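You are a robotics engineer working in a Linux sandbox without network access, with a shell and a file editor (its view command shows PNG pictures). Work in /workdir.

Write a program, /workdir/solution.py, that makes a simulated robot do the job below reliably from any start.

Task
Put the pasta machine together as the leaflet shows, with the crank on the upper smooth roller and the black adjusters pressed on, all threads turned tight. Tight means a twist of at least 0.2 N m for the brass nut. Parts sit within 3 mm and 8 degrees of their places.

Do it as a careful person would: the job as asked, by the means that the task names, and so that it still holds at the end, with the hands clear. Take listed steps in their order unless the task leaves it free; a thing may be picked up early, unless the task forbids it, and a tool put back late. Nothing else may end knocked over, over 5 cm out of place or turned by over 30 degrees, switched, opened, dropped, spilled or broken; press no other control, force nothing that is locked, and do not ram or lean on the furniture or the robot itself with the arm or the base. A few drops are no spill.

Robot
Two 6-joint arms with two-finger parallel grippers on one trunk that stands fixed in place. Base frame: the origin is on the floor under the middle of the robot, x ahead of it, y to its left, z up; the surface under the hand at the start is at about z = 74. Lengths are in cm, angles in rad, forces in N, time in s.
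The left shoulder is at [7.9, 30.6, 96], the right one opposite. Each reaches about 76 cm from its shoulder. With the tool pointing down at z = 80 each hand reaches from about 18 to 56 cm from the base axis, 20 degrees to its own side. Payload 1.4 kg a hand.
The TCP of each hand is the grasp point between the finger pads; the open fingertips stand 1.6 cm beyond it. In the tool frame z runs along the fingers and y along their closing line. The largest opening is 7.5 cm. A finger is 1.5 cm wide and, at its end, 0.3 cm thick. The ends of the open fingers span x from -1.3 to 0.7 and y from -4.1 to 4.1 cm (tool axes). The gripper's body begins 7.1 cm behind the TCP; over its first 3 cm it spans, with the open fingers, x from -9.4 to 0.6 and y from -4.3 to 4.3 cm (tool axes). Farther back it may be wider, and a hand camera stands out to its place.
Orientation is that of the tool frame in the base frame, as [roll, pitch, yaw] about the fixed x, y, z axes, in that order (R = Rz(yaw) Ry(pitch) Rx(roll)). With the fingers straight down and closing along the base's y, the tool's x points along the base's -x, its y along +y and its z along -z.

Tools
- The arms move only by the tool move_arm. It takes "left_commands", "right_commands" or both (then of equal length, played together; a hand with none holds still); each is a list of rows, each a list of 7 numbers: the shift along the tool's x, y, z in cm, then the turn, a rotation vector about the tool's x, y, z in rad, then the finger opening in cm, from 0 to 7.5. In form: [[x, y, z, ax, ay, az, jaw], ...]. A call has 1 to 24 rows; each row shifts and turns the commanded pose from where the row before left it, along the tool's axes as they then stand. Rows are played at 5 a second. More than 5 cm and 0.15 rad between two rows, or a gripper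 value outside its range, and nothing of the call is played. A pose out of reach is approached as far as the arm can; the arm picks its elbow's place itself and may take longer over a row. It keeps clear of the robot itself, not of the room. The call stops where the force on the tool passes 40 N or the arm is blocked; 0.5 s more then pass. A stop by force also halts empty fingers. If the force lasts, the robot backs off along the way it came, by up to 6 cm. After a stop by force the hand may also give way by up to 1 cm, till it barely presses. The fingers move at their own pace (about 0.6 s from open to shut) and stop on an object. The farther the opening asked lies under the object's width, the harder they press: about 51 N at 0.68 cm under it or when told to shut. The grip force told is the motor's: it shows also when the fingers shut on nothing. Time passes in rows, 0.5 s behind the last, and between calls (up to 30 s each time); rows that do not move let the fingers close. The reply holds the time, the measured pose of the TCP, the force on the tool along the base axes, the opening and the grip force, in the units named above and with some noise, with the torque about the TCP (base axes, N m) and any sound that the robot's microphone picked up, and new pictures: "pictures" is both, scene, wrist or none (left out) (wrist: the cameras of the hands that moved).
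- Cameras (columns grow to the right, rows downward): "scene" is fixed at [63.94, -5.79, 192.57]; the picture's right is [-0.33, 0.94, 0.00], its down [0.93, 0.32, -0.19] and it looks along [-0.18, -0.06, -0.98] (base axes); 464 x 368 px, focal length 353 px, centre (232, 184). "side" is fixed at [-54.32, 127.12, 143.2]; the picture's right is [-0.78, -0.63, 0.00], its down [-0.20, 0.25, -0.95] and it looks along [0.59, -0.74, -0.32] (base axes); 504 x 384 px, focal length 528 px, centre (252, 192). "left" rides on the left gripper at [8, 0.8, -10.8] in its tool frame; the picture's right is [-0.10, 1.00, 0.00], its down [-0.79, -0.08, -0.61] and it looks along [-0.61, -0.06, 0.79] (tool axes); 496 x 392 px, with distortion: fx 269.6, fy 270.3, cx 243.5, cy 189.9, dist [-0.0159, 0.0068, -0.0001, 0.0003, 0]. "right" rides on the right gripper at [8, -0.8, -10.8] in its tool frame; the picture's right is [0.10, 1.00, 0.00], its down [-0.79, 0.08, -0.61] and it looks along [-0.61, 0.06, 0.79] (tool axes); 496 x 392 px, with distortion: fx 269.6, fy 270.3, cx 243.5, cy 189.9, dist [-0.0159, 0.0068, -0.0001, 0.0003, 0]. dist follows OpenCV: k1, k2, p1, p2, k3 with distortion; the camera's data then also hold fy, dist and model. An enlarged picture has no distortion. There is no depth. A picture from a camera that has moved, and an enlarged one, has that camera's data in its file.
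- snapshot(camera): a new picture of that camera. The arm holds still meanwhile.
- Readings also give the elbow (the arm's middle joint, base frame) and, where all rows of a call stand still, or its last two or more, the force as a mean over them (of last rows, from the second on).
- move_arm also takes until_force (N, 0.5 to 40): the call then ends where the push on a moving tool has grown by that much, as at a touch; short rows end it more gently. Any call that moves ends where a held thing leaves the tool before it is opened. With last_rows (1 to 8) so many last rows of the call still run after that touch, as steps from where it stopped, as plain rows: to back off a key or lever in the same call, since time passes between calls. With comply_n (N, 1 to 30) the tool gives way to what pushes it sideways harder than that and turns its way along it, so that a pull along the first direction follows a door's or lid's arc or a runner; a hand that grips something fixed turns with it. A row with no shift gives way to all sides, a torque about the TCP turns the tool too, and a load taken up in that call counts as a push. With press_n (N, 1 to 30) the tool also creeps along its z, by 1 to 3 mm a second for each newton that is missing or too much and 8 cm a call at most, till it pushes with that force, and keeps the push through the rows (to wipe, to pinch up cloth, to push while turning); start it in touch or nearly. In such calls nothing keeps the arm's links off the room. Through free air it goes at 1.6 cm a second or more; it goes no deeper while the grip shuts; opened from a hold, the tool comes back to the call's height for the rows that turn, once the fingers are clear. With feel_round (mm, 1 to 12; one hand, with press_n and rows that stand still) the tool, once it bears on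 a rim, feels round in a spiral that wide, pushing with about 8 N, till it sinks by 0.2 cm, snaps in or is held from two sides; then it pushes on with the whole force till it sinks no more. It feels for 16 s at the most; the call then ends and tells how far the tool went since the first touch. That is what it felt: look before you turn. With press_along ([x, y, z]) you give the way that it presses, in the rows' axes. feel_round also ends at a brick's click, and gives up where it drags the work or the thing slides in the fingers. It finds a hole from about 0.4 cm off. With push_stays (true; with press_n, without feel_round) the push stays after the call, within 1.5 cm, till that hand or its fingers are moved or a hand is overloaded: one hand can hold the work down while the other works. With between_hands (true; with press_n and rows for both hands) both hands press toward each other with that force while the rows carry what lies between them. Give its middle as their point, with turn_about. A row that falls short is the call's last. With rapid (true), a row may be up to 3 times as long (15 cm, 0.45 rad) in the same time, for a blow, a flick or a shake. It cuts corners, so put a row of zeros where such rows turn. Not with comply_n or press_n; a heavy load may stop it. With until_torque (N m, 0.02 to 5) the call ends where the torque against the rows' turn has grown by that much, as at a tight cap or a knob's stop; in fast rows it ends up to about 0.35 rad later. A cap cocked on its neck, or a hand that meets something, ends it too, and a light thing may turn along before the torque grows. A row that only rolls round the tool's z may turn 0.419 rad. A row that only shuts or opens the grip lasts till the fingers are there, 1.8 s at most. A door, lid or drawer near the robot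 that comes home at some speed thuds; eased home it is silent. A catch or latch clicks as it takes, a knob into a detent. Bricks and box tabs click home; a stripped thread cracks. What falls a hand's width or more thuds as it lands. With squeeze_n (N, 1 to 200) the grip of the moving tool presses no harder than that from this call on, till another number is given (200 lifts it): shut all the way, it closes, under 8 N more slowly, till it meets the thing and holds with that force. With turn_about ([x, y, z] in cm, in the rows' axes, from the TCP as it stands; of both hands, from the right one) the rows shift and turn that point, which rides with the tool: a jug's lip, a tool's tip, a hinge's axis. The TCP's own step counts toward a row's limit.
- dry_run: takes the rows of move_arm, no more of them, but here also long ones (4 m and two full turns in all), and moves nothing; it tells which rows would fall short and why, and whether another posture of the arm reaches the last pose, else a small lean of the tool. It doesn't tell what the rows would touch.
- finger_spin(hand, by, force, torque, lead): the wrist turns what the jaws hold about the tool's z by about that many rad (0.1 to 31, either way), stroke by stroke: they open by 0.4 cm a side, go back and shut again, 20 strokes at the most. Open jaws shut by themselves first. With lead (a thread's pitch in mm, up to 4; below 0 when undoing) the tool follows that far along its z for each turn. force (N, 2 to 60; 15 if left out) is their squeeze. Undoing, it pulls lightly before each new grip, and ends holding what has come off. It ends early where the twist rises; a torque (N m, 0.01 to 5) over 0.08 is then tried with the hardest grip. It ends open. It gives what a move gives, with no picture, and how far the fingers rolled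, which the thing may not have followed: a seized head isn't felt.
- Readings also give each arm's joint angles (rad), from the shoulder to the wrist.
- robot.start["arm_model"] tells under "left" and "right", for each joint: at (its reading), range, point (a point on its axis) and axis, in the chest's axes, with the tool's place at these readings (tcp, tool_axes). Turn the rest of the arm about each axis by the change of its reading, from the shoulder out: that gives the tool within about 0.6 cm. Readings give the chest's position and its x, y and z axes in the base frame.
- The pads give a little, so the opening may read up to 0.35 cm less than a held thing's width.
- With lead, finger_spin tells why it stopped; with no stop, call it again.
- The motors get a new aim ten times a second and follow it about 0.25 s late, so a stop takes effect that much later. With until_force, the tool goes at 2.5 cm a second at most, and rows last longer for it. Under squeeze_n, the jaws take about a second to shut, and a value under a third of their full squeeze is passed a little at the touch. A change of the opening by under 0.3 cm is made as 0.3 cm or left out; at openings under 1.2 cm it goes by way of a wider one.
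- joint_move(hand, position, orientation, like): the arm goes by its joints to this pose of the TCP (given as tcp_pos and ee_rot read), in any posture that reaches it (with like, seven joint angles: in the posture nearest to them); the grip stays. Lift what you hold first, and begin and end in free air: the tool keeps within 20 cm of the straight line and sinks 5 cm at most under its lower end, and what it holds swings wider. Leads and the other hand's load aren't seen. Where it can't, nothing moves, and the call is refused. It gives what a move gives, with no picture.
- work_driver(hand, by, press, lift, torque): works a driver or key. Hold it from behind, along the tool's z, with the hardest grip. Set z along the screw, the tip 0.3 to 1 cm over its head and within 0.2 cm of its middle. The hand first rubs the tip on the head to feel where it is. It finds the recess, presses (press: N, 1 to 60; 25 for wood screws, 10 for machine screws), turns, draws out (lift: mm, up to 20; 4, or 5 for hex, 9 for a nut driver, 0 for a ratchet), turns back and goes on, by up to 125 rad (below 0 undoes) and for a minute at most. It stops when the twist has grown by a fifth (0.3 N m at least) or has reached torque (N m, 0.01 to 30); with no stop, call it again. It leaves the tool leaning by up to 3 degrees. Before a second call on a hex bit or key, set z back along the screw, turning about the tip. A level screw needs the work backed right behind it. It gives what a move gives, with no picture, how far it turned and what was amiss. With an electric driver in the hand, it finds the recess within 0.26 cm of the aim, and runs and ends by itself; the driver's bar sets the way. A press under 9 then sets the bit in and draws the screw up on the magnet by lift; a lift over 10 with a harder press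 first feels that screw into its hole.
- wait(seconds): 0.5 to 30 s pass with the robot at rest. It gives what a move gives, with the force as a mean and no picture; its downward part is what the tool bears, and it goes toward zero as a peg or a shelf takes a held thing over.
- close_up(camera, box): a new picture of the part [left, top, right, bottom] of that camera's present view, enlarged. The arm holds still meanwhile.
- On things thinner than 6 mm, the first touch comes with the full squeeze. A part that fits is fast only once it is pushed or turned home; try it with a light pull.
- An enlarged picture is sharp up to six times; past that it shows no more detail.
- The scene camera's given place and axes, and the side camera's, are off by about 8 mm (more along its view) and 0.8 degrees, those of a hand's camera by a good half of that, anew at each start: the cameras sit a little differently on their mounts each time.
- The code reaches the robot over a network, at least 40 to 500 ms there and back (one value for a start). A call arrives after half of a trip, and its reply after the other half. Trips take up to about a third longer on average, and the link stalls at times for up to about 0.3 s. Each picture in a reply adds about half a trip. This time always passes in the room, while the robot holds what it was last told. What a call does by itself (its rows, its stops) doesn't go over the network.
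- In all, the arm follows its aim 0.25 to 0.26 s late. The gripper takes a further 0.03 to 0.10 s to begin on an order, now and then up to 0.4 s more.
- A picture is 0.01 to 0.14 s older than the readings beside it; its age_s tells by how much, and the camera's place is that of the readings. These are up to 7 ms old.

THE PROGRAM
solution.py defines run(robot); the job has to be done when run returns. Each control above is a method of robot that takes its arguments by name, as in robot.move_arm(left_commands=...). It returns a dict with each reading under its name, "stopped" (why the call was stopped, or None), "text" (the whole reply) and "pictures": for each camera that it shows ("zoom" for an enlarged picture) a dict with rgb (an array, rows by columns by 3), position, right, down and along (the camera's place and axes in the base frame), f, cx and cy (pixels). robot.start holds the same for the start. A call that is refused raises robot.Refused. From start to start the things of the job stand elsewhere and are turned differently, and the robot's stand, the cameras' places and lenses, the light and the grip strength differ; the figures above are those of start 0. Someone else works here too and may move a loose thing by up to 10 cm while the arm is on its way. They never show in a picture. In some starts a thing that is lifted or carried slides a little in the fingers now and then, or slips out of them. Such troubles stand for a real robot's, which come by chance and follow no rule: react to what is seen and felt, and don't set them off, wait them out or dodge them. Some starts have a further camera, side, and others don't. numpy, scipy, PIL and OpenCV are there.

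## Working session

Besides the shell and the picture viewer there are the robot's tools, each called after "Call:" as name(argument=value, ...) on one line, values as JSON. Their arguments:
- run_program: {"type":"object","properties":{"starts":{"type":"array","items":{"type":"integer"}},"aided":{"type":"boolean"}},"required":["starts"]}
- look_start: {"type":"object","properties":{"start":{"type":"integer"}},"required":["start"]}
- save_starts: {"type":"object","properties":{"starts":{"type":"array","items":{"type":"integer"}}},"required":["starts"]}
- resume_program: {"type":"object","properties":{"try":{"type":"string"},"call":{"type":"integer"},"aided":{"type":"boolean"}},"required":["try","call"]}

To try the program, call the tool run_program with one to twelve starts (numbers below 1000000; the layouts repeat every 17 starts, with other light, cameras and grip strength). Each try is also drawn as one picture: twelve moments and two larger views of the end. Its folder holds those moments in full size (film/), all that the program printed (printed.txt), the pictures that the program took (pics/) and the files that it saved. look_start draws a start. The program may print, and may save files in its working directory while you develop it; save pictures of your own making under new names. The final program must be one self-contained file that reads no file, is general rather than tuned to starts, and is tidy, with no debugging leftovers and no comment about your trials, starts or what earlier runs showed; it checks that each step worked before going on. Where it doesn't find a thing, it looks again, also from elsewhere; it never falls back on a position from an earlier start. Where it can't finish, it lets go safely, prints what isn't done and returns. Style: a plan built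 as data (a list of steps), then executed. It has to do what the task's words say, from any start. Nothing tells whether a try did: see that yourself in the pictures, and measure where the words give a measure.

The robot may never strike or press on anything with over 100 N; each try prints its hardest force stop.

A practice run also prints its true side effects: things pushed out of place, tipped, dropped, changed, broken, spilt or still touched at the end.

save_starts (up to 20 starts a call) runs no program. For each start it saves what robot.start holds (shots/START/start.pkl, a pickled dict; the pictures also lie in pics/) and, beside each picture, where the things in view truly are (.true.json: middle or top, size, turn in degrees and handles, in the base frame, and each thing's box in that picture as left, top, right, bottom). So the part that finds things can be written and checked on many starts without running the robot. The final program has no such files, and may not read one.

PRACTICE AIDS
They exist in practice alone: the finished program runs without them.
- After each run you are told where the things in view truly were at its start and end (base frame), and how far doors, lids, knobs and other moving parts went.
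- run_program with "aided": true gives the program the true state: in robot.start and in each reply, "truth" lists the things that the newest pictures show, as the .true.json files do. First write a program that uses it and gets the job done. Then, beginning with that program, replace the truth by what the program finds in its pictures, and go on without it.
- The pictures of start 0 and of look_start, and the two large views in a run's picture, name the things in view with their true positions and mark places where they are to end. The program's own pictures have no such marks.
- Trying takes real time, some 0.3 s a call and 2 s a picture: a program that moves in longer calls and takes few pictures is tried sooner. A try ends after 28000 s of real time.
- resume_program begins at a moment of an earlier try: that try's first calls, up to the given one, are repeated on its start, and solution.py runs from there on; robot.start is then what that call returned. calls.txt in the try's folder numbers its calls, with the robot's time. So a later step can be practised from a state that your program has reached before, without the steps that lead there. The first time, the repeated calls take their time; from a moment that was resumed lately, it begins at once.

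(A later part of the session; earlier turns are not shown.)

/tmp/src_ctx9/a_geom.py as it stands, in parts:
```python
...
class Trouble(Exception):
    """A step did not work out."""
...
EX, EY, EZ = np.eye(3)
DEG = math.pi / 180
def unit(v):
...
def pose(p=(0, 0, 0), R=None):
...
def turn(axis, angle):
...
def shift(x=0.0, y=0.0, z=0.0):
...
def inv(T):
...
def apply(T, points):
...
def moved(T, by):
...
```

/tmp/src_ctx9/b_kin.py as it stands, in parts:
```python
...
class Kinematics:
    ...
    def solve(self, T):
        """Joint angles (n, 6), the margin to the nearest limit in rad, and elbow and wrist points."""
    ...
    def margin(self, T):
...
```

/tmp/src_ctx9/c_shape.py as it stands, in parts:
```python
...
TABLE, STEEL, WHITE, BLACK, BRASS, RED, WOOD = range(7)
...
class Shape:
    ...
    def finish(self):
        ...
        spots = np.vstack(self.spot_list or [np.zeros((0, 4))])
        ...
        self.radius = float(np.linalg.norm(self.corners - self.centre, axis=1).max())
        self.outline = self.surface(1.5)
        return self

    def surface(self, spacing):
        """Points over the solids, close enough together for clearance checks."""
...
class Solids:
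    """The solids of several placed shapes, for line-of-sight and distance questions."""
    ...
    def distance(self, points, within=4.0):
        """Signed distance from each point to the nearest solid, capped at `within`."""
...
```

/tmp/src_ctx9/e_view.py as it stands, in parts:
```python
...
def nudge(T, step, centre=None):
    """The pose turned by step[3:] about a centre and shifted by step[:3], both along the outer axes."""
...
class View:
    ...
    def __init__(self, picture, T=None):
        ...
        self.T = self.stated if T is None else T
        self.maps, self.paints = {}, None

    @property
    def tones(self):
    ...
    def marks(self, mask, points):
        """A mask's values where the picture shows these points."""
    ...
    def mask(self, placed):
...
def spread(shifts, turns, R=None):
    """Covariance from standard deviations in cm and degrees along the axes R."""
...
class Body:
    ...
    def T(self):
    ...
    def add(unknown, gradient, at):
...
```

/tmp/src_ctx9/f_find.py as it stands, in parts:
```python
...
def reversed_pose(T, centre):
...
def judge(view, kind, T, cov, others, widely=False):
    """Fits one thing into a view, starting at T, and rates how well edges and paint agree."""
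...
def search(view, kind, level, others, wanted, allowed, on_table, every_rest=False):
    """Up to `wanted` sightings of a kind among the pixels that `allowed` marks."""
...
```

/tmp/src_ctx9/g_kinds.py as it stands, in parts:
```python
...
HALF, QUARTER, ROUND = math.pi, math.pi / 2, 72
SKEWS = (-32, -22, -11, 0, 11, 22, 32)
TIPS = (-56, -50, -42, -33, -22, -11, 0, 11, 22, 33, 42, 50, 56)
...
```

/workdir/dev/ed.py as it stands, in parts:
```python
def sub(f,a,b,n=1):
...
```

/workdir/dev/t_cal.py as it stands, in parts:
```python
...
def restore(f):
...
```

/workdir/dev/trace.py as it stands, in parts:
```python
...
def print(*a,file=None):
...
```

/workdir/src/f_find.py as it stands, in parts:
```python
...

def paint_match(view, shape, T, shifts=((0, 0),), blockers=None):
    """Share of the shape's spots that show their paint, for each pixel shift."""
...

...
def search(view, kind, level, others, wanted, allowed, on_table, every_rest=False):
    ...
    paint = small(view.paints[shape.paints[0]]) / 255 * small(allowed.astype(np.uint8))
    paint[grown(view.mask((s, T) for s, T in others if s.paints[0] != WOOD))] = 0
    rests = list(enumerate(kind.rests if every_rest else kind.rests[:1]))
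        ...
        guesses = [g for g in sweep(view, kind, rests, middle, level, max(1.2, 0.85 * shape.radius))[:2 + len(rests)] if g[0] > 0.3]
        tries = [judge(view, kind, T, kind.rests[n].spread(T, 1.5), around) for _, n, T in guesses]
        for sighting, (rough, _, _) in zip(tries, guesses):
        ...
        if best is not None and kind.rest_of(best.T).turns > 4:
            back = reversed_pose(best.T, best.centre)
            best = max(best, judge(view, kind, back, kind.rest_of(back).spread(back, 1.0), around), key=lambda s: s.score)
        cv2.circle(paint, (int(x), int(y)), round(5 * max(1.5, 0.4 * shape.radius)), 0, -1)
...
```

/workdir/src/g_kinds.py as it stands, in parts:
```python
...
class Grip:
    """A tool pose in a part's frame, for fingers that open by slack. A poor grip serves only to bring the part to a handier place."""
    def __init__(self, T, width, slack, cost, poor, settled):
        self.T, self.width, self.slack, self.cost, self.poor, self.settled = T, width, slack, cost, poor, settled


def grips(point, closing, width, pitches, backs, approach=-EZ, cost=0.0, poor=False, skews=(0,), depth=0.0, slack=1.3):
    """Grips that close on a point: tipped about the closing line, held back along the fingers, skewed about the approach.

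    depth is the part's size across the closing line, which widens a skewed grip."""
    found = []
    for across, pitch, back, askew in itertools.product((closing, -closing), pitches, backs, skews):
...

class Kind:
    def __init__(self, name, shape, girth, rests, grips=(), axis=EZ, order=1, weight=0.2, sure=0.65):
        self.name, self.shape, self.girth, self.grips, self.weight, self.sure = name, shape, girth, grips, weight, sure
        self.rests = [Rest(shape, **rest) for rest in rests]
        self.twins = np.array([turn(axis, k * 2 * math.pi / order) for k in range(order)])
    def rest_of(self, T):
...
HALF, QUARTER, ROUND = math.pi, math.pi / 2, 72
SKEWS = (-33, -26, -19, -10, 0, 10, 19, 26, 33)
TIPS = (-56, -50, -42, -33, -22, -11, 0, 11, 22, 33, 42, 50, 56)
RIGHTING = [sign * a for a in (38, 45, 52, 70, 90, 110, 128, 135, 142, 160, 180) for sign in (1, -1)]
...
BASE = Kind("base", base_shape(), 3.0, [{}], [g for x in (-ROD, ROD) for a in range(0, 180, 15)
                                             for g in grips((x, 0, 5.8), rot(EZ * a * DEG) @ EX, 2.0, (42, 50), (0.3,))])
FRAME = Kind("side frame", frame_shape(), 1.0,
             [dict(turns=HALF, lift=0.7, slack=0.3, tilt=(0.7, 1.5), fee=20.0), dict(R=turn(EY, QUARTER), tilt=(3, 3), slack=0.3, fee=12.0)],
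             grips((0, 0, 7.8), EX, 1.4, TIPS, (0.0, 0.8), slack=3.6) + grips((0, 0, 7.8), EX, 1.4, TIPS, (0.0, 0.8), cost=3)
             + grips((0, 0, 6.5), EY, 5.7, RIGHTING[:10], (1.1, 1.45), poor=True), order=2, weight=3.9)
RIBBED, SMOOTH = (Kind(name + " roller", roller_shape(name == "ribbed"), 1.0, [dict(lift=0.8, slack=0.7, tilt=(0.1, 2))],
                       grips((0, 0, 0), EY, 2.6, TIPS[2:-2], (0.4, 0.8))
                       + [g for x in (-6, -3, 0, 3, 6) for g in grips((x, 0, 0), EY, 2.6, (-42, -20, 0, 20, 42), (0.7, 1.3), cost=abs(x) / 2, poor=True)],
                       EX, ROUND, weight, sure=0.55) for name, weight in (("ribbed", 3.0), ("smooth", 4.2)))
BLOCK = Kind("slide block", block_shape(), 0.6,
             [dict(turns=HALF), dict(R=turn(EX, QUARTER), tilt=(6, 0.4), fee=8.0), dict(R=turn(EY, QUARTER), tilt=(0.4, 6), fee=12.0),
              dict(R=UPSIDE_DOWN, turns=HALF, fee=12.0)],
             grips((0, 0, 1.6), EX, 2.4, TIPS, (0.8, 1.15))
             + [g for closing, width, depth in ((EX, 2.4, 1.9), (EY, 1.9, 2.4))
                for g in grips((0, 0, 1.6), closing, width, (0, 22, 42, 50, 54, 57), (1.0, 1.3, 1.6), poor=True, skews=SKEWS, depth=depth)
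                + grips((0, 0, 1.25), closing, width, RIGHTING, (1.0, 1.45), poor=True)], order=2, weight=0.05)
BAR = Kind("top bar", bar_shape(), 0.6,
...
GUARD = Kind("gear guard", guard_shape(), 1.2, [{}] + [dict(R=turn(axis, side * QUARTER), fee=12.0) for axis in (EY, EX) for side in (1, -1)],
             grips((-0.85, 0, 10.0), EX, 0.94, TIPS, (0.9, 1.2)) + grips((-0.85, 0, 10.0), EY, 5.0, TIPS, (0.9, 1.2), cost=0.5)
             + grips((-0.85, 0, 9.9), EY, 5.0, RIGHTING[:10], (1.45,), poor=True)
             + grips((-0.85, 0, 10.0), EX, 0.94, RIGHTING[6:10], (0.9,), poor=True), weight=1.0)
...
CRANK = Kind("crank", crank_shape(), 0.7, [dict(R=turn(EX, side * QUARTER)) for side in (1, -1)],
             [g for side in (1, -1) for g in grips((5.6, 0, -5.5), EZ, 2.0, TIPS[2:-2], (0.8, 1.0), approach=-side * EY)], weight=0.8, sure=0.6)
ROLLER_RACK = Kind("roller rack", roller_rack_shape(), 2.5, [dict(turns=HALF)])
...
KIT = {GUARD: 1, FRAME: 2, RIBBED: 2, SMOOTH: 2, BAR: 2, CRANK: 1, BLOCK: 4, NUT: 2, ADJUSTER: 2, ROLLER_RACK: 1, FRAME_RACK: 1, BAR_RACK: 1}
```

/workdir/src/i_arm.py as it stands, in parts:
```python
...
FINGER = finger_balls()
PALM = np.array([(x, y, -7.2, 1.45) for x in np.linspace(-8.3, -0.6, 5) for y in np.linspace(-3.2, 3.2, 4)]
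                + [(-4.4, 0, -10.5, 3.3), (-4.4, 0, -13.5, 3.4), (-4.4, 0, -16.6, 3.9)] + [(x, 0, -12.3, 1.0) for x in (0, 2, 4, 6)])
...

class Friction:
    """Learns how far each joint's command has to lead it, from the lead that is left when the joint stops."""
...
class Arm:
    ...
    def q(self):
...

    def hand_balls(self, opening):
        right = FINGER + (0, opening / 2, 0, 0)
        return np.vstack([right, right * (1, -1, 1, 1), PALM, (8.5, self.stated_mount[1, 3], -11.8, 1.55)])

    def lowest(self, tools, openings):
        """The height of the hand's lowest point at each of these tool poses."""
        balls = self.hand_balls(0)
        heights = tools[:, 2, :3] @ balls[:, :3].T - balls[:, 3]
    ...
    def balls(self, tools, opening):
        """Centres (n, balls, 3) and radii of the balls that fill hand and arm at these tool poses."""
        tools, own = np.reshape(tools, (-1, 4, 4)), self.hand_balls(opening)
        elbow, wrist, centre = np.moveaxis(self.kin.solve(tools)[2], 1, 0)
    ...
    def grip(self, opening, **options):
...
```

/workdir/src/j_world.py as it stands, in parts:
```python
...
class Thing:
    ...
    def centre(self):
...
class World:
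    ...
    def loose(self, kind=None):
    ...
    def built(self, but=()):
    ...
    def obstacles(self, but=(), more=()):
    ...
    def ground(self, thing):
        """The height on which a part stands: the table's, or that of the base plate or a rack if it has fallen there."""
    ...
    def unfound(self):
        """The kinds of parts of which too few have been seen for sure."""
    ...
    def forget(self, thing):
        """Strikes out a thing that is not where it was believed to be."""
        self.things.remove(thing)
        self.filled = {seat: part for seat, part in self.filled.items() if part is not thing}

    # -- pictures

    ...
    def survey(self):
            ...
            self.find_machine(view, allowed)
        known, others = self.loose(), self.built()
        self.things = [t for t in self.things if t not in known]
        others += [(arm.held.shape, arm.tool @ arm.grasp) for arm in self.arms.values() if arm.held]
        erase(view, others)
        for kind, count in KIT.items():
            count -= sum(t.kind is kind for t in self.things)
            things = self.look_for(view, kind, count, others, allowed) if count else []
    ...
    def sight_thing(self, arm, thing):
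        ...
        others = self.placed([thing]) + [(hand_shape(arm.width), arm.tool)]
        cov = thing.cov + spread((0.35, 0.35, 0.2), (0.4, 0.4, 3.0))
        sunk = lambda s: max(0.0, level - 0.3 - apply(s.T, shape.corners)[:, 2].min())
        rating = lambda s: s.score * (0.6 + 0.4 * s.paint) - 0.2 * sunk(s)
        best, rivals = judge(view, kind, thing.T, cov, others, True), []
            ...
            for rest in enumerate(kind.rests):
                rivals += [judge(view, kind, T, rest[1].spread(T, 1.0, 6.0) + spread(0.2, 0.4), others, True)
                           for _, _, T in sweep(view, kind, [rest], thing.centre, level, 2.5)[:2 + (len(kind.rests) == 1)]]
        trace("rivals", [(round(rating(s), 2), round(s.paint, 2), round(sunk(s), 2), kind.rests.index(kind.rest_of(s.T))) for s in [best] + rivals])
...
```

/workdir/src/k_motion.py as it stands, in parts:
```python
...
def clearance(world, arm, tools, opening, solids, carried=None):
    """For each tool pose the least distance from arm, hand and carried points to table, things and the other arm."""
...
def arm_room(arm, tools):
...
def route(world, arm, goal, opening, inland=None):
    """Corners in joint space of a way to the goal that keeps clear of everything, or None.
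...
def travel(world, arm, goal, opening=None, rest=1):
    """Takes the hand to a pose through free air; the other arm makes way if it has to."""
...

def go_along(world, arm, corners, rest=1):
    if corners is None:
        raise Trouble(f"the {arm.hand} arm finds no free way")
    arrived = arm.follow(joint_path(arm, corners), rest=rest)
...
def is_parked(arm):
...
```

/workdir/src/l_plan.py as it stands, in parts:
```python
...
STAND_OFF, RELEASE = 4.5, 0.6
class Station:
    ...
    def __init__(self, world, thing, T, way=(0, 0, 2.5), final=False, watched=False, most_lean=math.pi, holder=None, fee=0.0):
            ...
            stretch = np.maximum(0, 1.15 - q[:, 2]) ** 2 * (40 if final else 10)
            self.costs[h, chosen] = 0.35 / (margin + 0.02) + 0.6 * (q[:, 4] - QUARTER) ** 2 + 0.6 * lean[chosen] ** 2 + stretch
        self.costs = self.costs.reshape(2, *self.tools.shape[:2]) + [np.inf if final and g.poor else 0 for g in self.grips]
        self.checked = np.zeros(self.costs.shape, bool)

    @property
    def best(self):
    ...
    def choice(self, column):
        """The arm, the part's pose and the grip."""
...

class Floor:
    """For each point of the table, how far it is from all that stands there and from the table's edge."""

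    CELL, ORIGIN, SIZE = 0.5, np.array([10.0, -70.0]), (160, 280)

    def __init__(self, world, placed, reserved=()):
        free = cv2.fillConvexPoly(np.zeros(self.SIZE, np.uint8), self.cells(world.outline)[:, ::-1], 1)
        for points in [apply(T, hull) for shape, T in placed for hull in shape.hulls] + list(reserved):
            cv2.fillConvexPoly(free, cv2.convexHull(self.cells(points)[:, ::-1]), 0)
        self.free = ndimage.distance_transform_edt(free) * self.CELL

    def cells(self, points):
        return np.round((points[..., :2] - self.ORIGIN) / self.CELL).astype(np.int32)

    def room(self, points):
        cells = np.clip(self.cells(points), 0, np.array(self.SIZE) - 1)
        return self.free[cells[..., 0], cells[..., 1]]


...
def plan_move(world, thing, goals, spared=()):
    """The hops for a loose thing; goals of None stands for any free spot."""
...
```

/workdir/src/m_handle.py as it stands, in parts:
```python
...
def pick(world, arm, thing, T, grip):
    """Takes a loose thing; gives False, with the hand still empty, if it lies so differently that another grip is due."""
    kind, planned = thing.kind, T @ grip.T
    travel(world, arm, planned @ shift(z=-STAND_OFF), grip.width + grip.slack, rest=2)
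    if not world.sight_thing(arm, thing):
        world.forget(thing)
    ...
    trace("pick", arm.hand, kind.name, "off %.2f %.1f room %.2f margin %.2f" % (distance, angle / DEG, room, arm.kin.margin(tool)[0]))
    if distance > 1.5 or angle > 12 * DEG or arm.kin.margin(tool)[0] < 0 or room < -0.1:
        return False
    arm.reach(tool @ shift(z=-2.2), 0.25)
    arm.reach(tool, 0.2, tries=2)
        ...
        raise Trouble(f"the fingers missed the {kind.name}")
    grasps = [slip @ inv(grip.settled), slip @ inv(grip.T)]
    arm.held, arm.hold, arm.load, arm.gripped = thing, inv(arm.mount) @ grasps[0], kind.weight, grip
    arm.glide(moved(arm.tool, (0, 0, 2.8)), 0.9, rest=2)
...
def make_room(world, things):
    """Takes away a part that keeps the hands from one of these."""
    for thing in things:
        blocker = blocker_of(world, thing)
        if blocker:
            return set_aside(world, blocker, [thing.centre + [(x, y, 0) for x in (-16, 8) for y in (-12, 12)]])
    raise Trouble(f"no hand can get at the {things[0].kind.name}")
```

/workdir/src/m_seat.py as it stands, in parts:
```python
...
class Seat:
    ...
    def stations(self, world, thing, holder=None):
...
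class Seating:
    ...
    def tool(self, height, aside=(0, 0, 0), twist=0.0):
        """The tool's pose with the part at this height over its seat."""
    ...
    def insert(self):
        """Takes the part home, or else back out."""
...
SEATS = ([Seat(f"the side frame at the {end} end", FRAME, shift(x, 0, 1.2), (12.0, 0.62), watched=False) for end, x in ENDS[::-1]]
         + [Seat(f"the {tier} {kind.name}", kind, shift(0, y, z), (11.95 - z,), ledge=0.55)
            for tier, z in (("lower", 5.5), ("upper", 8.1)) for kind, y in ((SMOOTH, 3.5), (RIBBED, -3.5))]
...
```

```bash
cd /workdir/dev; python3 - <<'E'
from ed import sub
import re
s=open('../src/g_kinds.py').read()
a=s.index('def grips('); b=s.index('class Kind:')
s=s[:a]+'''def grips(point, closing, width, pitches, backs, approach=-EZ, cost=0.0, poor=False, skews=(0,), banks=(0,), depth=0.0, slack=1.3):
    """Grips that close on a point: skewed about the approach, banked toward one finger, tipped about the closing line
    and held back along the fingers. depth is the part's size across the closing line, which widens a skewed grip."""
    found = []
    for across, pitch, back, askew, bank in itertools.product((closing, -closing), pitches, backs, skews, banks):
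        square = pose(point, np.array([np.cross(across, approach), across, approach]).T)
        reach = turn(EY, -pitch * DEG) @ shift(z=-back)
        price = cost + 3 * poor + 2 * (back - backs[0]) + abs(askew) / 10 + abs(bank) / 10
        span = width * math.cos(askew * DEG) + depth * math.sin(abs(askew) * DEG)
        found.append(Grip(square @ turn(EZ, askew * DEG) @ turn(EX, bank * DEG) @ reach, width,
                          (0.8 if poor else slack) + span - width, price, poor, square @ reach))
    return found


'''+s[b:]
open('../src/g_kinds.py','w').write(s)
sub('g_kinds.py','''                for g in grips((0, 0, 1.6), closing, width, (0, 22, 42, 50, 54, 57), (1.0, 1.3, 1.6), poor=True, skews=SKEWS, depth=depth)
''','''                for g in grips((0, 0, 1.6), closing, width, (0, 22, 42, 50, 54), (1.0, 1.4), poor=True, skews=SKEWS, depth=depth)
                + grips((0, 0, 1.75), closing, width, (50, 54), (1.0, 1.4), poor=True, skews=SKEWS[1:-1], banks=(-31, -20, 20, 31), depth=depth)
''')
sub('g_kinds.py','SKEWS = (-33, -26, -19, -10, 0, 10, 19, 26, 33)','SKEWS = (-32, -22, -11, 0, 11, 22, 32)')
sub('g_kinds.py','''             + grips((0, 0, 6.5), EY, 5.7, RIGHTING[:10], (1.1, 1.45), poor=True), order=2, weight=3.9)''',
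'''             + grips((0, 0, 6.5), EY, 5.7, RIGHTING[:10], (1.1, 1.45), poor=True)
             + [g for side in (1, -1) for z in (5.8, 8.3) for g in grips((0, 0, z), EY, 5.7, TIPS[::2], (1.3,), side * EX, z - 5, True)]
             + [g for side in (1, -1) for y in (5.37, -5.37)
                for g in grips((0, y, 7.5), EY, 2.45, TIPS[::2], (1.4,), side * EX, 4, True, (-18, 0, 18), depth=0.4)]
             + [g for point, approach in (((0, 5, 2.5), -EY), ((0, -5, 2.5), EY), ((0, 5, 6.5), -EY), ((0, -5, 6.5), EY), ((0, 0, 1.7), EZ))
                for g in grips(point, EX, 1.4, TIPS[::2], (0.4,), approach, 2, True)], order=2, weight=3.9)''')
sub('g_kinds.py','''             [g for side in (1, -1) for g in grips((5.6, 0, -5.5), EZ, 2.0, TIPS[2:-2], (0.8, 1.0), approach=-side * EY)], weight=0.8, sure=0.6)''',
'''             [g for side in (1, -1) for g in grips((5.6, 0, -5.5), EZ, 2.0, TIPS[2:-2], (0.8, 1.0), -side * EY)
              + grips((5.6, 0, -5.5), EZ, 2.0, TIPS, (1.2,), -side * EY, poor=True, skews=(-20, 0, 20), depth=2.0)
              + grips((2.95, 0, -2.8), EX, 0.5, TIPS, (1.1,), -side * EY, poor=True, skews=(-20, 0, 20), depth=2.0)], weight=0.8, sure=0.6)''')
E
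cat > t_self.py <<'E'
from lib import *
import collections
for kind in KIT:
    if not kind.grips: continue
    sol=Solids([(kind.shape,np.eye(4))]); bad=collections.Counter(); n=collections.Counter()
    for g in kind.grips:
        r=FINGER+(0,(g.width+g.slack)/2,0,0); balls=np.vstack([r,r*(1,-1,1,1),PALM,(8.5,0,-11.8,1.55)])
        d=min((sol.distance(apply(g.T@shift(z=-b),balls[:,:3]))-balls[:,3]).min() for b in (0,.7,1.5,3))
        p=apply(g.settled,(0,0,1.2)); key=(g.width,g.poor,tuple(np.round(p/2).astype(int)*2)); n[key]+=1
        if d<-0.05: bad[key]+=1
    print(kind.name,len(kind.grips),[(k[0],k[1],list(map(int,k[2])),bad[k],n[k]) for k in bad])
E
python3 t_self.py; (N=10 python3 t_plan.py 14 &  N=10 python3 t_plan.py 13; wait)
```

```text
gear guard 132 [(0.94, False, [0, 0, 10], 8, 52), (5.0, False, [-2, 0, 10], 1, 8), (5.0, False, [0, 0, 10], 1, 44), (5.0, True, [0, 0, 10], 2, 10), (5.0, True, [-2, 0, 10], 1, 10), (0.94, True, [0, 0, 10], 4, 8)]
side frame 438 [(1.4, False, [0, 0, 8], 8, 68), (5.7, True, [0, 0, 6], 14, 68), (5.7, True, [0, 0, 8], 4, 28), (2.45, True, [0, 6, 8], 44, 84), (2.45, True, [0, -6, 8], 44, 84), (1.4, True, [0, 4, 2], 1, 10), (1.4, True, [0, -4, 2], 1, 10), (1.4, True, [0, 4, 8], 1, 4), (1.4, True, [0, -4, 8], 1, 4), (1.4, True, [0, 0, 2], 2, 14)]
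ribbed roller 136 [(2.6, False, [0, 0, 0], 5, 36), (2.6, True, [-6, 0, 0], 2, 20), (2.6, True, [-4, 0, 0], 1, 12), (2.6, True, [-2, 0, 0], 1, 8), (2.6, True, [0, 0, 0], 4, 20), (2.6, True, [4, 0, 0], 1, 12), (2.6, True, [2, 0, 0], 1, 8), (2.6, True, [6, 0, 0], 2, 20)]
smooth roller 136 [(2.6, False, [0, 0, 0], 5, 36), (2.6, True, [-6, 0, 0], 2, 20), (2.6, True, [-4, 0, 0], 1, 12), (2.6, True, [-2, 0, 0], 1, 8), (2.6, True, [0, 0, 0], 4, 20), (2.6, True, [4, 0, 0], 1, 12), (2.6, True, [2, 0, 0], 1, 8), (2.6, True, [6, 0, 0], 2, 20)]
top bar 474 [(1.6, False, [0, -2, 0], 2, 52), (1.6, False, [0, 2, 0], 1, 52), (0.6, True, [0, 4, 2], 104, 194), (1.6, True, [0, 2, 0], 10, 88), (1.2, True, [0, 0, 0], 4, 36)]
crank 384 [(2.0, False, [6, 0, -6], 14, 72), (2.0, True, [6, 0, -6], 32, 156), (0.5, True, [2, 0, -2], 80, 156)]
slide block 828 []
brass nut 140 []
adjuster 142 []
14 crR22~ berth[39.0, 2.0] | R33 R50 L22 L11 roL30p~ roL11 L11 R42 R42 R56 blL60p~ blR22 23s
13 crL0~ adR1~ berth[39.0, 0.0] | R42 R50 L22 L11 L15 L11 blL50p~ blL11 blR54p~ blR11 blL56p~ blL11 blR60p~ blR11 113s
```

```bash
cd /workdir/dev; python3 - <<'E'
from ed import sub
s=open('../src/i_arm.py').read()
a=s.index('FIN_Z = '); b=s.index('class Friction:')
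hand=s[a:b]
open('../src/i_arm.py','w').write(s[:a].rstrip('\n')+'\n\n'+s[b:])
open('../src/d_tool.py','w').write('# ---------------------------------------------------------------- the gripper\n\n'+hand.rstrip('\n')+'''


def hand_balls(opening, camera_y=0.0):
    right = FINGER + (0, opening / 2, 0, 0)
    return np.vstack([right, right * (1, -1, 1, 1), PALM, (8.5, camera_y, -11.8, 1.55)])
''')
sub('i_arm.py','''    def hand_balls(self, opening):
        right = FINGER + (0, opening / 2, 0, 0)
        return np.vstack([right, right * (1, -1, 1, 1), PALM, (8.5, self.stated_mount[1, 3], -11.8, 1.55)])

''','')
sub('i_arm.py','balls = self.hand_balls(0)','balls = hand_balls(0, self.stated_mount[1, 3])')
sub('i_arm.py','np.reshape(tools, (-1, 4, 4)), self.hand_balls(opening)','np.reshape(tools, (-1, 4, 4)), hand_balls(opening, self.stated_mount[1, 3])')
sub('g_kinds.py','''        self.T, self.width, self.slack, self.cost, self.poor, self.settled = T, width, slack, cost, poor, settled
''','''        self.T, self.width, self.slack, self.cost, self.poor, self.settled = T, width, slack, cost, poor, settled

    def room(self, solids):
        """How close the open hand comes to the part itself."""
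        balls = hand_balls(self.width + self.slack)
        balls = np.vstack([balls - (0, 0, back, 0) for back in (0, 0.7, 1.5, 3)])
        return (solids.distance(apply(self.T, balls[:, :3])) - balls[:, 3]).min()
''')
sub('g_kinds.py','''        self.name, self.shape, self.girth, self.grips, self.weight, self.sure = name, shape, girth, grips, weight, sure
''','''        self.name, self.shape, self.girth, self.weight, self.sure = name, shape, girth, weight, sure
        solids = Solids([(shape, np.eye(4))])
        self.grips = [grip for grip in grips if grip.room(solids) > -0.1]
''')
E
cat > /tmp/t.py <<'E'
import sys,time; sys.path.insert(0,'/workdir/dev'); t0=time.time()
from lib import *
print(time.time()-t0)
for k in [BASE,*KIT]: print(k.name,len(k.grips),sum(not g.poor for g in k.grips))
for k in (FRAME,GUARD,CRANK,RIBBED):
    print(k.name,[(g.width,g.slack,g.T[:3,2].round(2).tolist(),g.T[:3,0].round(1).tolist()) for g in k.grips if not g.poor and abs(g.T[2,2])<.6][:0])
E
python3 /tmp/t.py; ls ../src; (python3 t_plan.py 0 1 2 3 4 5 6 7 8 > /tmp/p1.txt &  python3 t_plan.py 9 10 11 12 15 16 > /tmp/p2.txt; wait); cat /tmp/p1.txt /tmp/p2.txt
```

```text
1.373192548751831
base 92 92
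gear guard 115 94
side frame 340 96
ribbed roller 119 31
smooth roller 119 31
top bar 413 153
crank 272 60
slide block 828 52
brass nut 140 52
adjuster 142 102
roller rack 0 0
frame rack 0 0
bar rack 0 0
side frame []
gear guard []
crank []
ribbed roller []
a_geom.py
b_kin.py
c_shape.py
d_parts.py
d_tool.py
e_view.py
f_find.py
g_kinds.py
h_calib.py
i_arm.py
j_world.py
k_motion.py
l_plan.py
m_handle.py
m_seat.py
m_thread.py
m_tpress.py
n_job.py
o_run.py
0 blL11~ blL0~ berth[41.0, -3.0] | R33 R33 L22 L11 roL42p~ roR10 L11 L33 L50 L11 R42 R22 R22 R0 FAIL(no brass nut is in sight []) guL50~ guL22 adR43~ adL0 adR16~ adR30~ adR0 R22 54s
1 crL11~ blL11~ blR33~ blR11~ adR0~ berth[39.0, 4.0] | R33 L56 L15 L40 L33 L0 R22 L22 R50 R11 L22 R33 nuR42~ nuL0 R0 guL42~ guL22 adR26~ adL0 adR0~ adR45~ adR0 crL0~ crR33 51s
2 berth[43.0, 0.0] | R33 R50 L22 L11 L0 L0 L22 R50 L0 R50 L22 R11 nuL42~ nuL0 R0 guL22~ guL22 adR29~ adL0 adR44~ adR0 crR0~ crR22 44s
3 crR11~ blR0~ blL0~ berth[39.0, -3.0] | R33 R33 L22 L11 L33 L11 L11 R11 L11 L33 R22 R11 R0 R0 guL50~ guL11 adR29~ adL0 adR46~ adR0 R22 29s
4 crR11~ blR33~ berth[37.0, 6.0] | R33 R56 L11 L15 roL34~ roL0 roL20p~ roL11 R50 R0 L11 L22 R22 baR0p~ baR11 L0 R0 guL50~ guL22 adR16~ adL45~ adL0 adR32~ adR30~ adR0 R22 110s
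5 crR0~ berth[37.0, -4.0] | R33 R33 L22 L15 roL10p~ roL11 L11 R11 R0 L33 blL50~ blL33 R22 baR0~ baR0 FAIL(no brass nut is in sight []) FAIL(no brass nut is in sight []) guL56~ guL22 adL44~ adL0 adR10~ adR45~ adR0 R22 55s
6 crR0~ blR11~ blL0~ blL33~ berth[39.0, 3.0] | R33 R50 L15 L0 L0 L0 R42 L33 L22 L50 R33 baR50p~ baR11 nuR50~ nuL0 FAIL(no brass nut is in sight []) guL56~ guL11 adR29~ adL0 adR10~ adR45~ adR0 R22 53s
7 crL0~ nuR11~ berth[39.0, -3.0] | R33 R33 L22 L11 L22 L42 L22 R42 R33 blL50p~ blR22 R22 baR0p~ baR11 R0 nuR42~ nuR0 guL56~ guL42 adR26~ adL0 adR3~ adR45~ adR0 crL50p~ crR33 61s
8 berth[41.0, 3.0] | R33 R56 L15 L15 L11 L0 L11 R11 R50 L22 L33 R11 nuL50~ nuL0 nuR50~ nuR0 guL50~ guL22 adR31~ adL0 adR42~ adR0 crR0p~ crR22 30s
9 crR0~ blL22~ blR33~ berth[39.0, 6.0] | R33 frR50~ frL42 L15 L15 L0 L0 L22 R11 R50 blL50~ blR11 baR11p~ baL0 baR42p~ baR11 L0 R0 guR56~ guL22 adR42~ adL0 adR45~ adR0 R22 59s
10 crR0~ blL0~ blR11~ blR42~ berth[37.0, 4.0] adR10~ | R33 R50 L11 L30 L10 L10 L11 R11 R33 blL50~ blL11 R42 baR50p~ baR11 nuR42~ nuL0 R0 guL42~ guL22 adR27~ adL0 adR45~ adR0 R22 69s
11 crR0~ blL0~ blL0~ berth[39.0, -2.0] | R42 R33 L11 L22 L33 L22 L22 L11 L42 R33 R11 R22 R0 nuR50~ nuL0 guL56~ guR22 adR28~ adR0 adR1~ adR30~ adL0 crR0~ crL33 75s
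12 crR11~ blR11~ nuR22~ nuL0~ berth[37.0, 9.0] | R56 R33 L11 L22 L20 L22 L11 L11 R22 L22 R33 baL33p~ baL0 R0 L0 guL56~ guR22 adR43~ adR0 adR45~ adL0 crR0~ crL42 46s
15 crR0~ berth[39.0, -3.0] | R22 R33 L11 L11 L42 L0 L11 L42 blL42p~ blL11 blL50p~ blL33 L22 baR11p~ baR0 R0 nuR33~ nuR0 guL56~ guL22 adR31~ adL0 adR0~ adR30~ adR0 R22 76s
16 crL0~ blL0~ blR11~ berth[39.0, 2.0] | R50 R50 L22 L11 L10 roL28p~ roL22 L11 R11 L11 L22 R22 baR11p~ baR11 nuR52p~ nuL0 nuR33~ nuR0 guL56~ guL22 adR3~ adR30~ adL0 adR1~ adR45~ adR0 crL22p~ crR42 72s
```

```bash
cd /workdir/dev; sed -n 286,292p ../runs/044_start65/log.txt | cut -c1-160; cat > /tmp/t.py <<'E'
import sys,time; sys.path.insert(0,'/workdir/dev')
from t_cal import *
w=restore('../runs/044_start65/state_355.pkl')
seat=SEATS[7]; print(seat.name)
for t in w.loose(): print(t.kind.name,t.centre.round(1))
for thing in w.loose(BLOCK):
    ch=plan_move(w,thing,seat.stations(w,thing))
    if not ch: print(thing.centre,None); continue
    arm,T,g=ch[0][0].choice(ch[0][1]); tool=T@g.T; goal=tool@shift(z=-STAND_OFF)
    print(thing.centre,len(ch),arm.hand,goal[:3,3],goal[:3,2],goal[:3,0],arm.kin.solve(goal)[0],arm.q, arm.tool[:3,3])
    print(' room',clearance(w,arm,np.array([goal,arm.tool]),g.width+g.slack,w.obstacles()),arm_room(arm,goal),is_parked(arm.partner))
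    print(' route',route(w,arm,goal,g.width+g.slack) is not None, route(w,arm,goal,max(arm.width,g.width+g.slack)) is not None,arm.width)
E
python3 /tmp/t.py
```

```text
c350 p136 t711   move [ 1.4 -0.3] [0. 0. 0.] -0.0 -> [ 0.01 -0.24  0.05] [-0.22 -0.39  0.14] [-2.9, -0.5, 4.1]
c351 p136 t713   move -1.2 [ 0.   -0.12  0.  ] 0.0 -> [-0.03 -0.24  0.03] [ 0.56 -0.43 -0.09] [-5.8, -1.2, 10.0]
c355 p137 t718 measure slide block support 0.86 seen 67 [-0.01  0.    0.07] [ 0.2  -0.19 -0.16]
c355 p137 t718 CHECKPOINT 11 real 766 cpu 111
c355 p137 t718 STEP fit the rear slide block at the crank end
c355 p137 t718 TROUBLE the right arm finds no free way 
c370 p148 t732 sight None support 0.85 seen 983 strain 1.5 [0.17 0.08 0.01] [-0.01  0.01 -0.26]
the rear slide block at the crank end
gear guard [71.5 16.9 79.5]
top bar [ 40.3 -43.6  75.8]
top bar [ 39.4 -26.6  75.8]
crank [ 50.3 -44.5  75.1]
slide block [78.2 28.9 75. ]
slide block [68.3  0.8 75. ]
slide block [ 35.3 -13.2  75. ]
brass nut [ 72.2 -25.2  75. ]
brass nut [ 58.5 -10.7  75. ]
adjuster [ 50.8 -39.3  75.2]
adjuster [ 47.6 -12.3  75.2]
roller rack [49.4 35.4 75.5]
frame rack [ 58.5 -28.   74.9]
bar rack [ 41.8 -24.4  74.7]
[78.243 28.919 75.018] 2 left [73.488 30.753 78.785] [ 0.806 -0.311 -0.504] [-0.163  0.702 -0.693] [[-0.052  1.179  1.124 -0.163  1.211 -0.86 ]] [-0.2   -0.272  1.957  1.346  1.577 -0.003] [ 23.843  33.716 100.242]
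 room [2.219 2.95 ] [12.266] False
 route True True 3.24
[68.326  0.752 75.016] 1 right [63.761 -0.299 78.82 ] [ 0.808  0.186 -0.559] [-0.545 -0.125 -0.829] [[ 0.527  1.11   1.183 -0.107  1.819  0.172]] [0.995 0.775 1.31  0.511 2.298 0.818] [42.452 10.212 87.712]
 room [0.171 1.438] [36.547] True
 route False False 3.0
[ 35.321 -13.247  75.016] 1 right [ 35.36  -16.324  80.399] [-0.007  0.545 -0.839] [ 0.011 -0.839 -0.545] [[ 0.275  0.333  2.212  0.429  1.017 -1.261]] [0.995 0.775 1.31  0.511 2.298 0.818] [42.452 10.212 87.712]
 room [2.95  1.438] [44.139] True
 route True True 3.0
```

```bash
cd /workdir/dev; python3 - <<'E'
from ed import sub
# --- relief
open('../src/c_tground.py','w').write('''# ---------------------------------------------------------------- maps of the table

class Chart:
    """A raster over the table."""

    CELL, ORIGIN, SIZE = 0.25, np.array([10.0, -75.0]), (340, 600)

    def cells(self, points):
        return np.round((points[..., :2] - self.ORIGIN) / self.CELL).astype(np.int32)

    def paint(self, raster, points, value):
        cv2.fillConvexPoly(raster, cv2.convexHull(self.cells(points)[:, ::-1]), float(value))

    def read(self, raster, points):
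        cells = np.clip(self.cells(points), 0, np.array(self.SIZE) - 1)
        return raster[cells[..., 0], cells[..., 1]]


class Relief(Chart):
    """The heights of the table and of the low things on which a fallen part can come to lie."""

    def __init__(self, level, placed=()):
        self.level, self.heights = level, np.full(self.SIZE, level, np.float32)
        for hull in sorted((apply(T, hull) for shape, T in placed for hull in shape.hulls), key=lambda hull: hull[:, 2].max()):
            if hull[:, 2].max() < level + 3.4:
                self.paint(self.heights, hull, hull[:, 2].max())

    def under(self, shape, T):
        """Points of a shape and the heights under them; a graze at its rim does not count."""
        points, centre = apply(T, shape.skin), apply(T, shape.centre)
        inward = unit((centre - points) * (1, 1, 0) + 1e-6)
        return points, np.minimum(self.read(self.heights, points), self.read(self.heights, points + 0.4 * inward))

    def sunk(self, shape, T):
        points, heights = self.under(shape, T)
        return max(0.0, np.percentile(heights - points[:, 2], 98) - 0.3)

    def bears(self, shape, T):
        return self.under(shape, T)[1].max() > self.level + 0.1

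    def settle(self, shape, T, eye):
        """The pose, about the same for this eye, in which a shape rests on what is under it."""
        for _ in range(2 * int(self.bears(shape, T))):
            (points, heights), centre = self.under(shape, T), apply(T, shape.centre)
            levers = np.column_stack([np.ones(len(points)), (points - centre)[:, :2]])
            rise, a, b = linprog((1, 0, 0), -levers, points[:, 2] - heights, bounds=[(None, None)] + 2 * [(-0.035 * shape.radius, 0.035 * shape.radius)]).x
            T = nudge(T, np.concatenate([(eye - centre) * rise / (eye - centre)[2], (b, -a, 0)]), centre)
        return T
''')
sub('c_shape.py','self.outline = self.surface(1.5)','self.outline, self.skin = self.surface(1.5), self.surface(min(0.5, self.radius / 4))')
sub('l_plan.py','''class Floor:
    """For each point of the table, how far it is from all that stands there and from the table's edge."""

    CELL, ORIGIN, SIZE = 0.5, np.array([10.0, -70.0]), (160, 280)

    def __init__(self, world, placed, reserved=()):
        free = cv2.fillConvexPoly(np.zeros(self.SIZE, np.uint8), self.cells(world.outline)[:, ::-1], 1)
        for points in [apply(T, hull) for shape, T in placed for hull in shape.hulls] + list(reserved):
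            cv2.fillConvexPoly(free, cv2.convexHull(self.cells(points)[:, ::-1]), 0)
        self.free = ndimage.distance_transform_edt(free) * self.CELL

    def cells(self, points):
        return np.round((points[..., :2] - self.ORIGIN) / self.CELL).astype(np.int32)

    def room(self, points):
        cells = np.clip(self.cells(points), 0, np.array(self.SIZE) - 1)
        return self.free[cells[..., 0], cells[..., 1]]
''','''class Floor(Chart):
    """For each point of the table, how far it is from all that stands there and from the table's edge."""

    def __init__(self, world, placed, reserved=()):
        free = np.zeros(self.SIZE, np.uint8)
        self.paint(free, world.outline, 1)
        for points in [apply(T, hull) for shape, T in placed for hull in shape.hulls] + list(reserved):
            self.paint(free, points, 0)
        self.free = ndimage.distance_transform_edt(free) * self.CELL

    def room(self, points):
        return self.read(self.free, points)
''')
E
head -20 ../src/a_geom.py; grep -n "ground(\|\.fell\|fallen\|search(\|erase(" ../src/*.py ../dev/t_*.py | cut -c1-170; cat build.py
```

```text
"""Assembles the pasta machine with two arms, guided by the scene camera and the hand cameras."""
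import copy
import itertools
import math
import time

import cv2
import numpy as np
from scipy import ndimage
from scipy.spatial.transform import Rotation


class Trouble(Exception):
    """A step did not work out."""


# ---------------------------------------------------------------- poses (4x4 matrices, cm)

HANDS = ("left", "right")
EX, EY, EZ = np.eye(3)
../src/c_tground.py:20:    """The heights of the table and of the low things on which a fallen part can come to lie."""
../src/f_find.py:128:def erase(view, placed):
../src/f_find.py:136:def search(view, kind, level, others, wanted, allowed, on_table, every_rest=False):
../src/f_find.py:168:                erase(view, [(shape, best.T)])
../src/j_world.py:9:        self.seat, self.proven, self.snapped, self.fell = None, False, False, False
../src/j_world.py:31:        self.filled, self.refuted, self.fallen = {}, [], set()
../src/j_world.py:68:    def ground(self, thing):
../src/j_world.py:69:        """The height on which a part stands: the table's, or that of the base plate or a rack if it has fallen there."""
../src/j_world.py:72:        return self.level + 0.1 * (under.distance(np.array(column)) < 0).sum() * (thing.fell and thing.shape.radius < 3)
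../src/j_world.py:187:        erase(view, others)
../src/j_world.py:196:                elif thing.score > 0.6 and not thing.fell:
../src/j_world.py:197:                    anew.fell = False
../src/j_world.py:204:            erase(view, [(t.shape, t.T) for t in things if t.score > 0.6])
../src/j_world.py:210:            if sum(s.score > 0.6 for s in found) < count or kind in self.fallen:
../src/j_world.py:211:                more = search(view, kind, self.level, others, count + 1, allowed, self.on_table, every_rest)
../src/j_world.py:212:                more = [s for s in more if s.score > 0.6 or kind in self.fallen or not (every_rest and kind.rest_of(s.T).fee)]
../src/j_world.py:220:                things[-1].fell = kind in self.fallen
../src/j_world.py:224:        found = search(view, BASE, self.level, [], 1, allowed, self.on_table)
../src/j_world.py:281:        level = self.ground(thing)
../src/j_world.py:291:        if best.score < kind.sure or thing.fell:
../src/j_world.py:297:        best = rival if rating(rival) > rating(best) + (0.02 if thing.fell else 0.1) else best
../src/m_handle.py:61:    """Notes that the held thing has fallen; gives its name."""
../src/m_handle.py:65:    world.fallen.add(thing.kind)
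../src/m_handle.py:98:    thing.fell, thing.score = False, 1.0
../dev/t_cal.py:38:    for t in w.things: t.fell=False
../dev/t_d.py:5:s=s[s.index('def search('):].replace("        cv2.circle(paint,","        if kind is %s: print(every_rest,middle.round(1),'dens %%.2f'%%density[y,x],[roun
../dev/t_sv.py:8:    w=restore(None,f); v=loadview(views(run)[k]); w.overview=lambda: v; w.things=[]; w.outline=None; w.has_machine=False; w.calibration=Calibration(74.);
#!/usr/bin/env python3
"""build.py [extra files...]: concatenates src/*.py (+extras) into solution.py"""
import sys,glob
fs=sorted(glob.glob('/workdir/src/*.py'))+sys.argv[1:]
open('/workdir/solution.py','w').write('\n\n\n'.join(open(f).read().strip('\n') for f in fs)+'\n')
```

```bash
cd /workdir/dev; python3 - <<'E'
from ed import sub
sub('a_geom.py','from scipy import ndimage\n','from scipy import ndimage\nfrom scipy.optimize import linprog\n')
sub('e_view.py','''        self.maps, self.paints = {}, None

    @property''','''        self.maps, self.paints, self.changed = {}, None, np.False_

    @property''')
sub('f_find.py','''def erase(view, placed):
    """Takes the paints of known things out of a view, so that nothing else is made of them."""
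    for shape, T in placed:
        covered = cv2.dilate(view.mask([(shape, T)]).astype(np.uint8), np.ones((3, 3))) > 0
''','''def taken_up(view, placed):
    """The pixels that known things fill; where the base has changed its looks, something may lie on it."""
    return view.mask((s, T) for s, T in placed if s is not BASE.shape) | view.mask((s, T) for s, T in placed if s is BASE.shape) & ~view.changed


def judge_resting(view, kind, T, relief, others, sideways, yaw=10.0, more=0.0, widely=False):
    """Fits a thing that rests in about this way on whatever is under it."""
    cov = kind.rest_of(T).spread(T, sideways, yaw) + spread((0, 0, 0.3), (5, 5, 0)) * relief.bears(kind.shape, T) + more
    return judge(view, kind, relief.settle(kind.shape, T, view.T[:3, 3]), cov, others, widely)


def erase(view, placed):
    """Takes the paints of known things out of a view, so that nothing else is made of them."""
    for shape, T in placed:
        covered = cv2.dilate(taken_up(view, [(shape, T)]).astype(np.uint8), np.ones((3, 3))) > 0
''')
sub('f_find.py','''def search(view, kind, level, others, wanted, allowed, on_table, every_rest=False):
    """Up to `wanted` sightings of a kind among the pixels that `allowed` marks."""
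    shape, view = kind.shape, copy.copy(view)
''','''def search(view, kind, relief, others, wanted, allowed, on_table, every_rest=False):
    """Up to `wanted` sightings of a kind among the pixels that `allowed` marks."""
    shape, level, view = kind.shape, relief.level, copy.copy(view)
''')
sub('f_find.py','paint[grown(view.mask((s, T) for s, T in others if s.paints[0] != WOOD))] = 0','paint[grown(taken_up(view, [(s, T) for s, T in others if s.paints[0] != WOOD]))] = 0')
sub('f_find.py','tries = [judge(view, kind, T, kind.rests[n].spread(T, 1.5), around) for _, n, T in guesses]','tries = [judge_resting(view, kind, T, relief, around, 1.5) for _, _, T in guesses]')
sub('f_find.py','''            back = reversed_pose(best.T, best.centre)
            best = max(best, judge(view, kind, back, kind.rest_of(back).spread(back, 1.0), around), key=lambda s: s.score)''',
'''            best = max(best, judge_resting(view, kind, reversed_pose(best.T, best.centre), relief, around, 1.0), key=lambda s: s.score)''')
sub('j_world.py','''    def ground(self, thing):
        """The height on which a part stands: the table's, or that of the base plate or a rack if it has fallen there."""
        column = [(*thing.centre[:2], self.level + rise) for rise in np.arange(0.05, 1.3, 0.1)]
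        under = Solids(self.built()[:1] + [(t.shape, t.T) for t in self.loose() if not t.kind.grips])
        return self.level + 0.1 * (under.distance(np.array(column)) < 0).sum() * (thing.fell and thing.shape.radius < 3)

''','')
sub('j_world.py','''        self.filled, self.refuted, self.fallen = {}, [], set()
''','''        self.filled, self.refuted, self.letdowns = {}, [], []
        self.fallen, self.orderly = set(), None
''')
sub('j_world.py','''        self.things.remove(thing)
''','''        self.things.remove(thing)
        if thing.seat is not None:
            self.fallen.add(thing.kind)
''')
sub('j_world.py','''        known, others = self.loose(), self.built()
        self.things = [t for t in self.things if t not in known]
        others += [(arm.held.shape, arm.tool @ arm.grasp) for arm in self.arms.values() if arm.held]
        erase(view, others)
        for kind, count in KIT.items():
''','''        if self.fallen and self.orderly is not None:
            view.changed = changes(view, self.orderly)
        known, others = self.loose(), self.built()
        self.things = [t for t in self.things if t not in known]
        others += [(arm.held.shape, arm.tool @ arm.grasp) for arm in self.arms.values() if arm.held]
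        erase(view, others)
        for kind, count in sorted(KIT.items(), key=lambda item: item[0] in self.fallen and item[0].shape.paints[0] != RED):
''')
sub('j_world.py','''            erase(view, [(t.shape, t.T) for t in things if t.score > 0.6])

    def look_for(self, view, kind, count, others, allowed):
        """Things of a kind in a picture: first as they usually lie, then in every way that they can."""
        found = []
''','''            erase(view, [(t.shape, t.T) for t in things if t.score > 0.6])
        if self.orderly is None or not (self.unfound() or any(t.fell for t in self.loose())):
            self.orderly = likeness(view)

    def look_for(self, view, kind, count, others, allowed):
        """Things of a kind in a picture: first as they usually lie, then in every way that they can."""
        relief, found = Relief(self.level, others * (kind in self.fallen)), []
''')
sub('j_world.py','more = search(view, kind, self.level, others,','more = search(view, kind, relief, others,')
sub('j_world.py','found = search(view, BASE, self.level, [],','found = search(view, BASE, Relief(self.level), [],')
sub('j_world.py','''        level = self.ground(thing)
        thing.T = moved(thing.T, EZ * max(0.0, level - apply(thing.T, shape.corners)[:, 2].min()) * (level > self.level))
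''','''        relief = Relief(self.level, self.placed([thing]) * thing.fell)
        level = float(np.median(relief.under(shape, thing.T)[1]))
''')
sub('j_world.py','''        cov = thing.cov + spread((0.35, 0.35, 0.2), (0.4, 0.4, 3.0))
        sunk = lambda s: max(0.0, level - 0.3 - apply(s.T, shape.corners)[:, 2].min())
''','''        cov = thing.cov + spread((0.35, 0.35, 0.2), (0.4, 0.4, 3.0)) + spread(0.2, (3, 3, 0)) * thing.fell
        sunk = lambda s: relief.sunk(shape, s.T)
''')
sub('j_world.py','''                rivals += [judge(view, kind, T, rest[1].spread(T, 1.0, 6.0) + spread(0.2, 0.4), others, True)
''','''                rivals += [judge_resting(view, kind, T, relief, others, 1.0, 6.0, spread(0.2, 0.4), True)
''')
sub('f_find.py','''def paint_match(''','''def likeness(view):
    return cv2.resize(view.tones, None, fx=0.25, fy=0.25, interpolation=cv2.INTER_AREA)


def changes(view, earlier):
    """The pixels at which a fixed camera's view differs from an earlier likeness."""
    difference = likeness(view) - earlier
    marked = np.linalg.norm(difference - np.median(difference, (0, 1)), axis=2) > 0.13
    return cv2.resize(cv2.dilate(marked.astype(np.uint8), np.ones((5, 5))), tuple(view.size)) > 0


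def paint_match(''')
# --- letdowns
sub('l_plan.py','''            self.costs[h, chosen] = 0.35 / (margin + 0.02) + 0.6 * (q[:, 4] - QUARTER) ** 2 + 0.6 * lean[chosen] ** 2 + stretch
''','''            self.costs[h, chosen] = 0.35 / (margin + 0.02) + 0.6 * (q[:, 4] - QUARTER) ** 2 + 0.6 * lean[chosen] ** 2 + stretch
            for tool in [tool for hand, tool in world.letdowns if hand is arm]:
                unlike = np.linalg.norm(flat[:, :3, 3] - tool[:3, 3], axis=1) / 2 + np.linalg.norm(flat[:, :3, :3] - tool[:3, :3], axis=(1, 2))
                self.costs[h] += 8 * np.exp(-unlike ** 2)
''')
sub('k_motion.py','''def go_along(world, arm, corners, rest=1):
    if corners is None:
        raise Trouble(f"the {arm.hand} arm finds no free way")''','''class NoWay(Trouble):
    """No route keeps clear of everything."""


def go_along(world, arm, corners, rest=1):
    if corners is None:
        raise NoWay(f"the {arm.hand} arm finds no free way")''')
sub('m_handle.py','''    """Takes a loose thing; gives False, with the hand still empty, if it lies so differently that another grip is due."""
    kind, planned = thing.kind, T @ grip.T
    travel(world, arm, planned @ shift(z=-STAND_OFF), grip.width + grip.slack, rest=2)
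''','''    """Takes a loose thing; gives False, with the hand still empty, if another grip is due.

    A grip that comes to nothing stays on the list of letdowns, which makes it dearer from then on."""
    kind, planned = thing.kind, T @ grip.T
    world.letdowns.append((arm, planned))
    try:
        travel(world, arm, planned @ shift(z=-STAND_OFF), grip.width + grip.slack, rest=2)
    except NoWay:
        return False
''')
sub('m_handle.py','''    if distance > 1.5 or angle > 12 * DEG or arm.kin.margin(tool)[0] < 0 or room < -0.1:
        return False
''','''    if distance > 1.5 or angle > 12 * DEG:
        world.letdowns.pop()
        return False
    if arm.kin.margin(tool)[0] < 0 or room < -0.1:
        return False
''')
sub('m_handle.py','''    grasps = [slip @ inv(grip.settled), slip @ inv(grip.T)]
''','''    world.letdowns.pop()
    grasps = [slip @ inv(grip.settled), slip @ inv(grip.T)]
''')
sub('m_seat.py','''        for thing in things:
            chain = plan_move(world, thing, seat.stations(world, thing))
            if chain:
                options.append((len(chain), len(options), thing, chain))
                if len(chain) == 1:
                    break
''','''        for thing in things:
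            chain = plan_move(world, thing, seat.stations(world, thing))
            if chain:
                price = len(chain) + chain[0][0].best[chain[0][1]] / 8 + 3 * (thing.score < 0.6)
                options.append((price, len(options), thing, chain))
                if price < 2:
                    break
''')
E
grep -n "sorted(KIT" ../src/j_world.py
```

```text
187:        for kind, count in sorted(KIT.items(), key=lambda item: item[0] in self.fallen and item[0].shape.paints[0] != RED):
```

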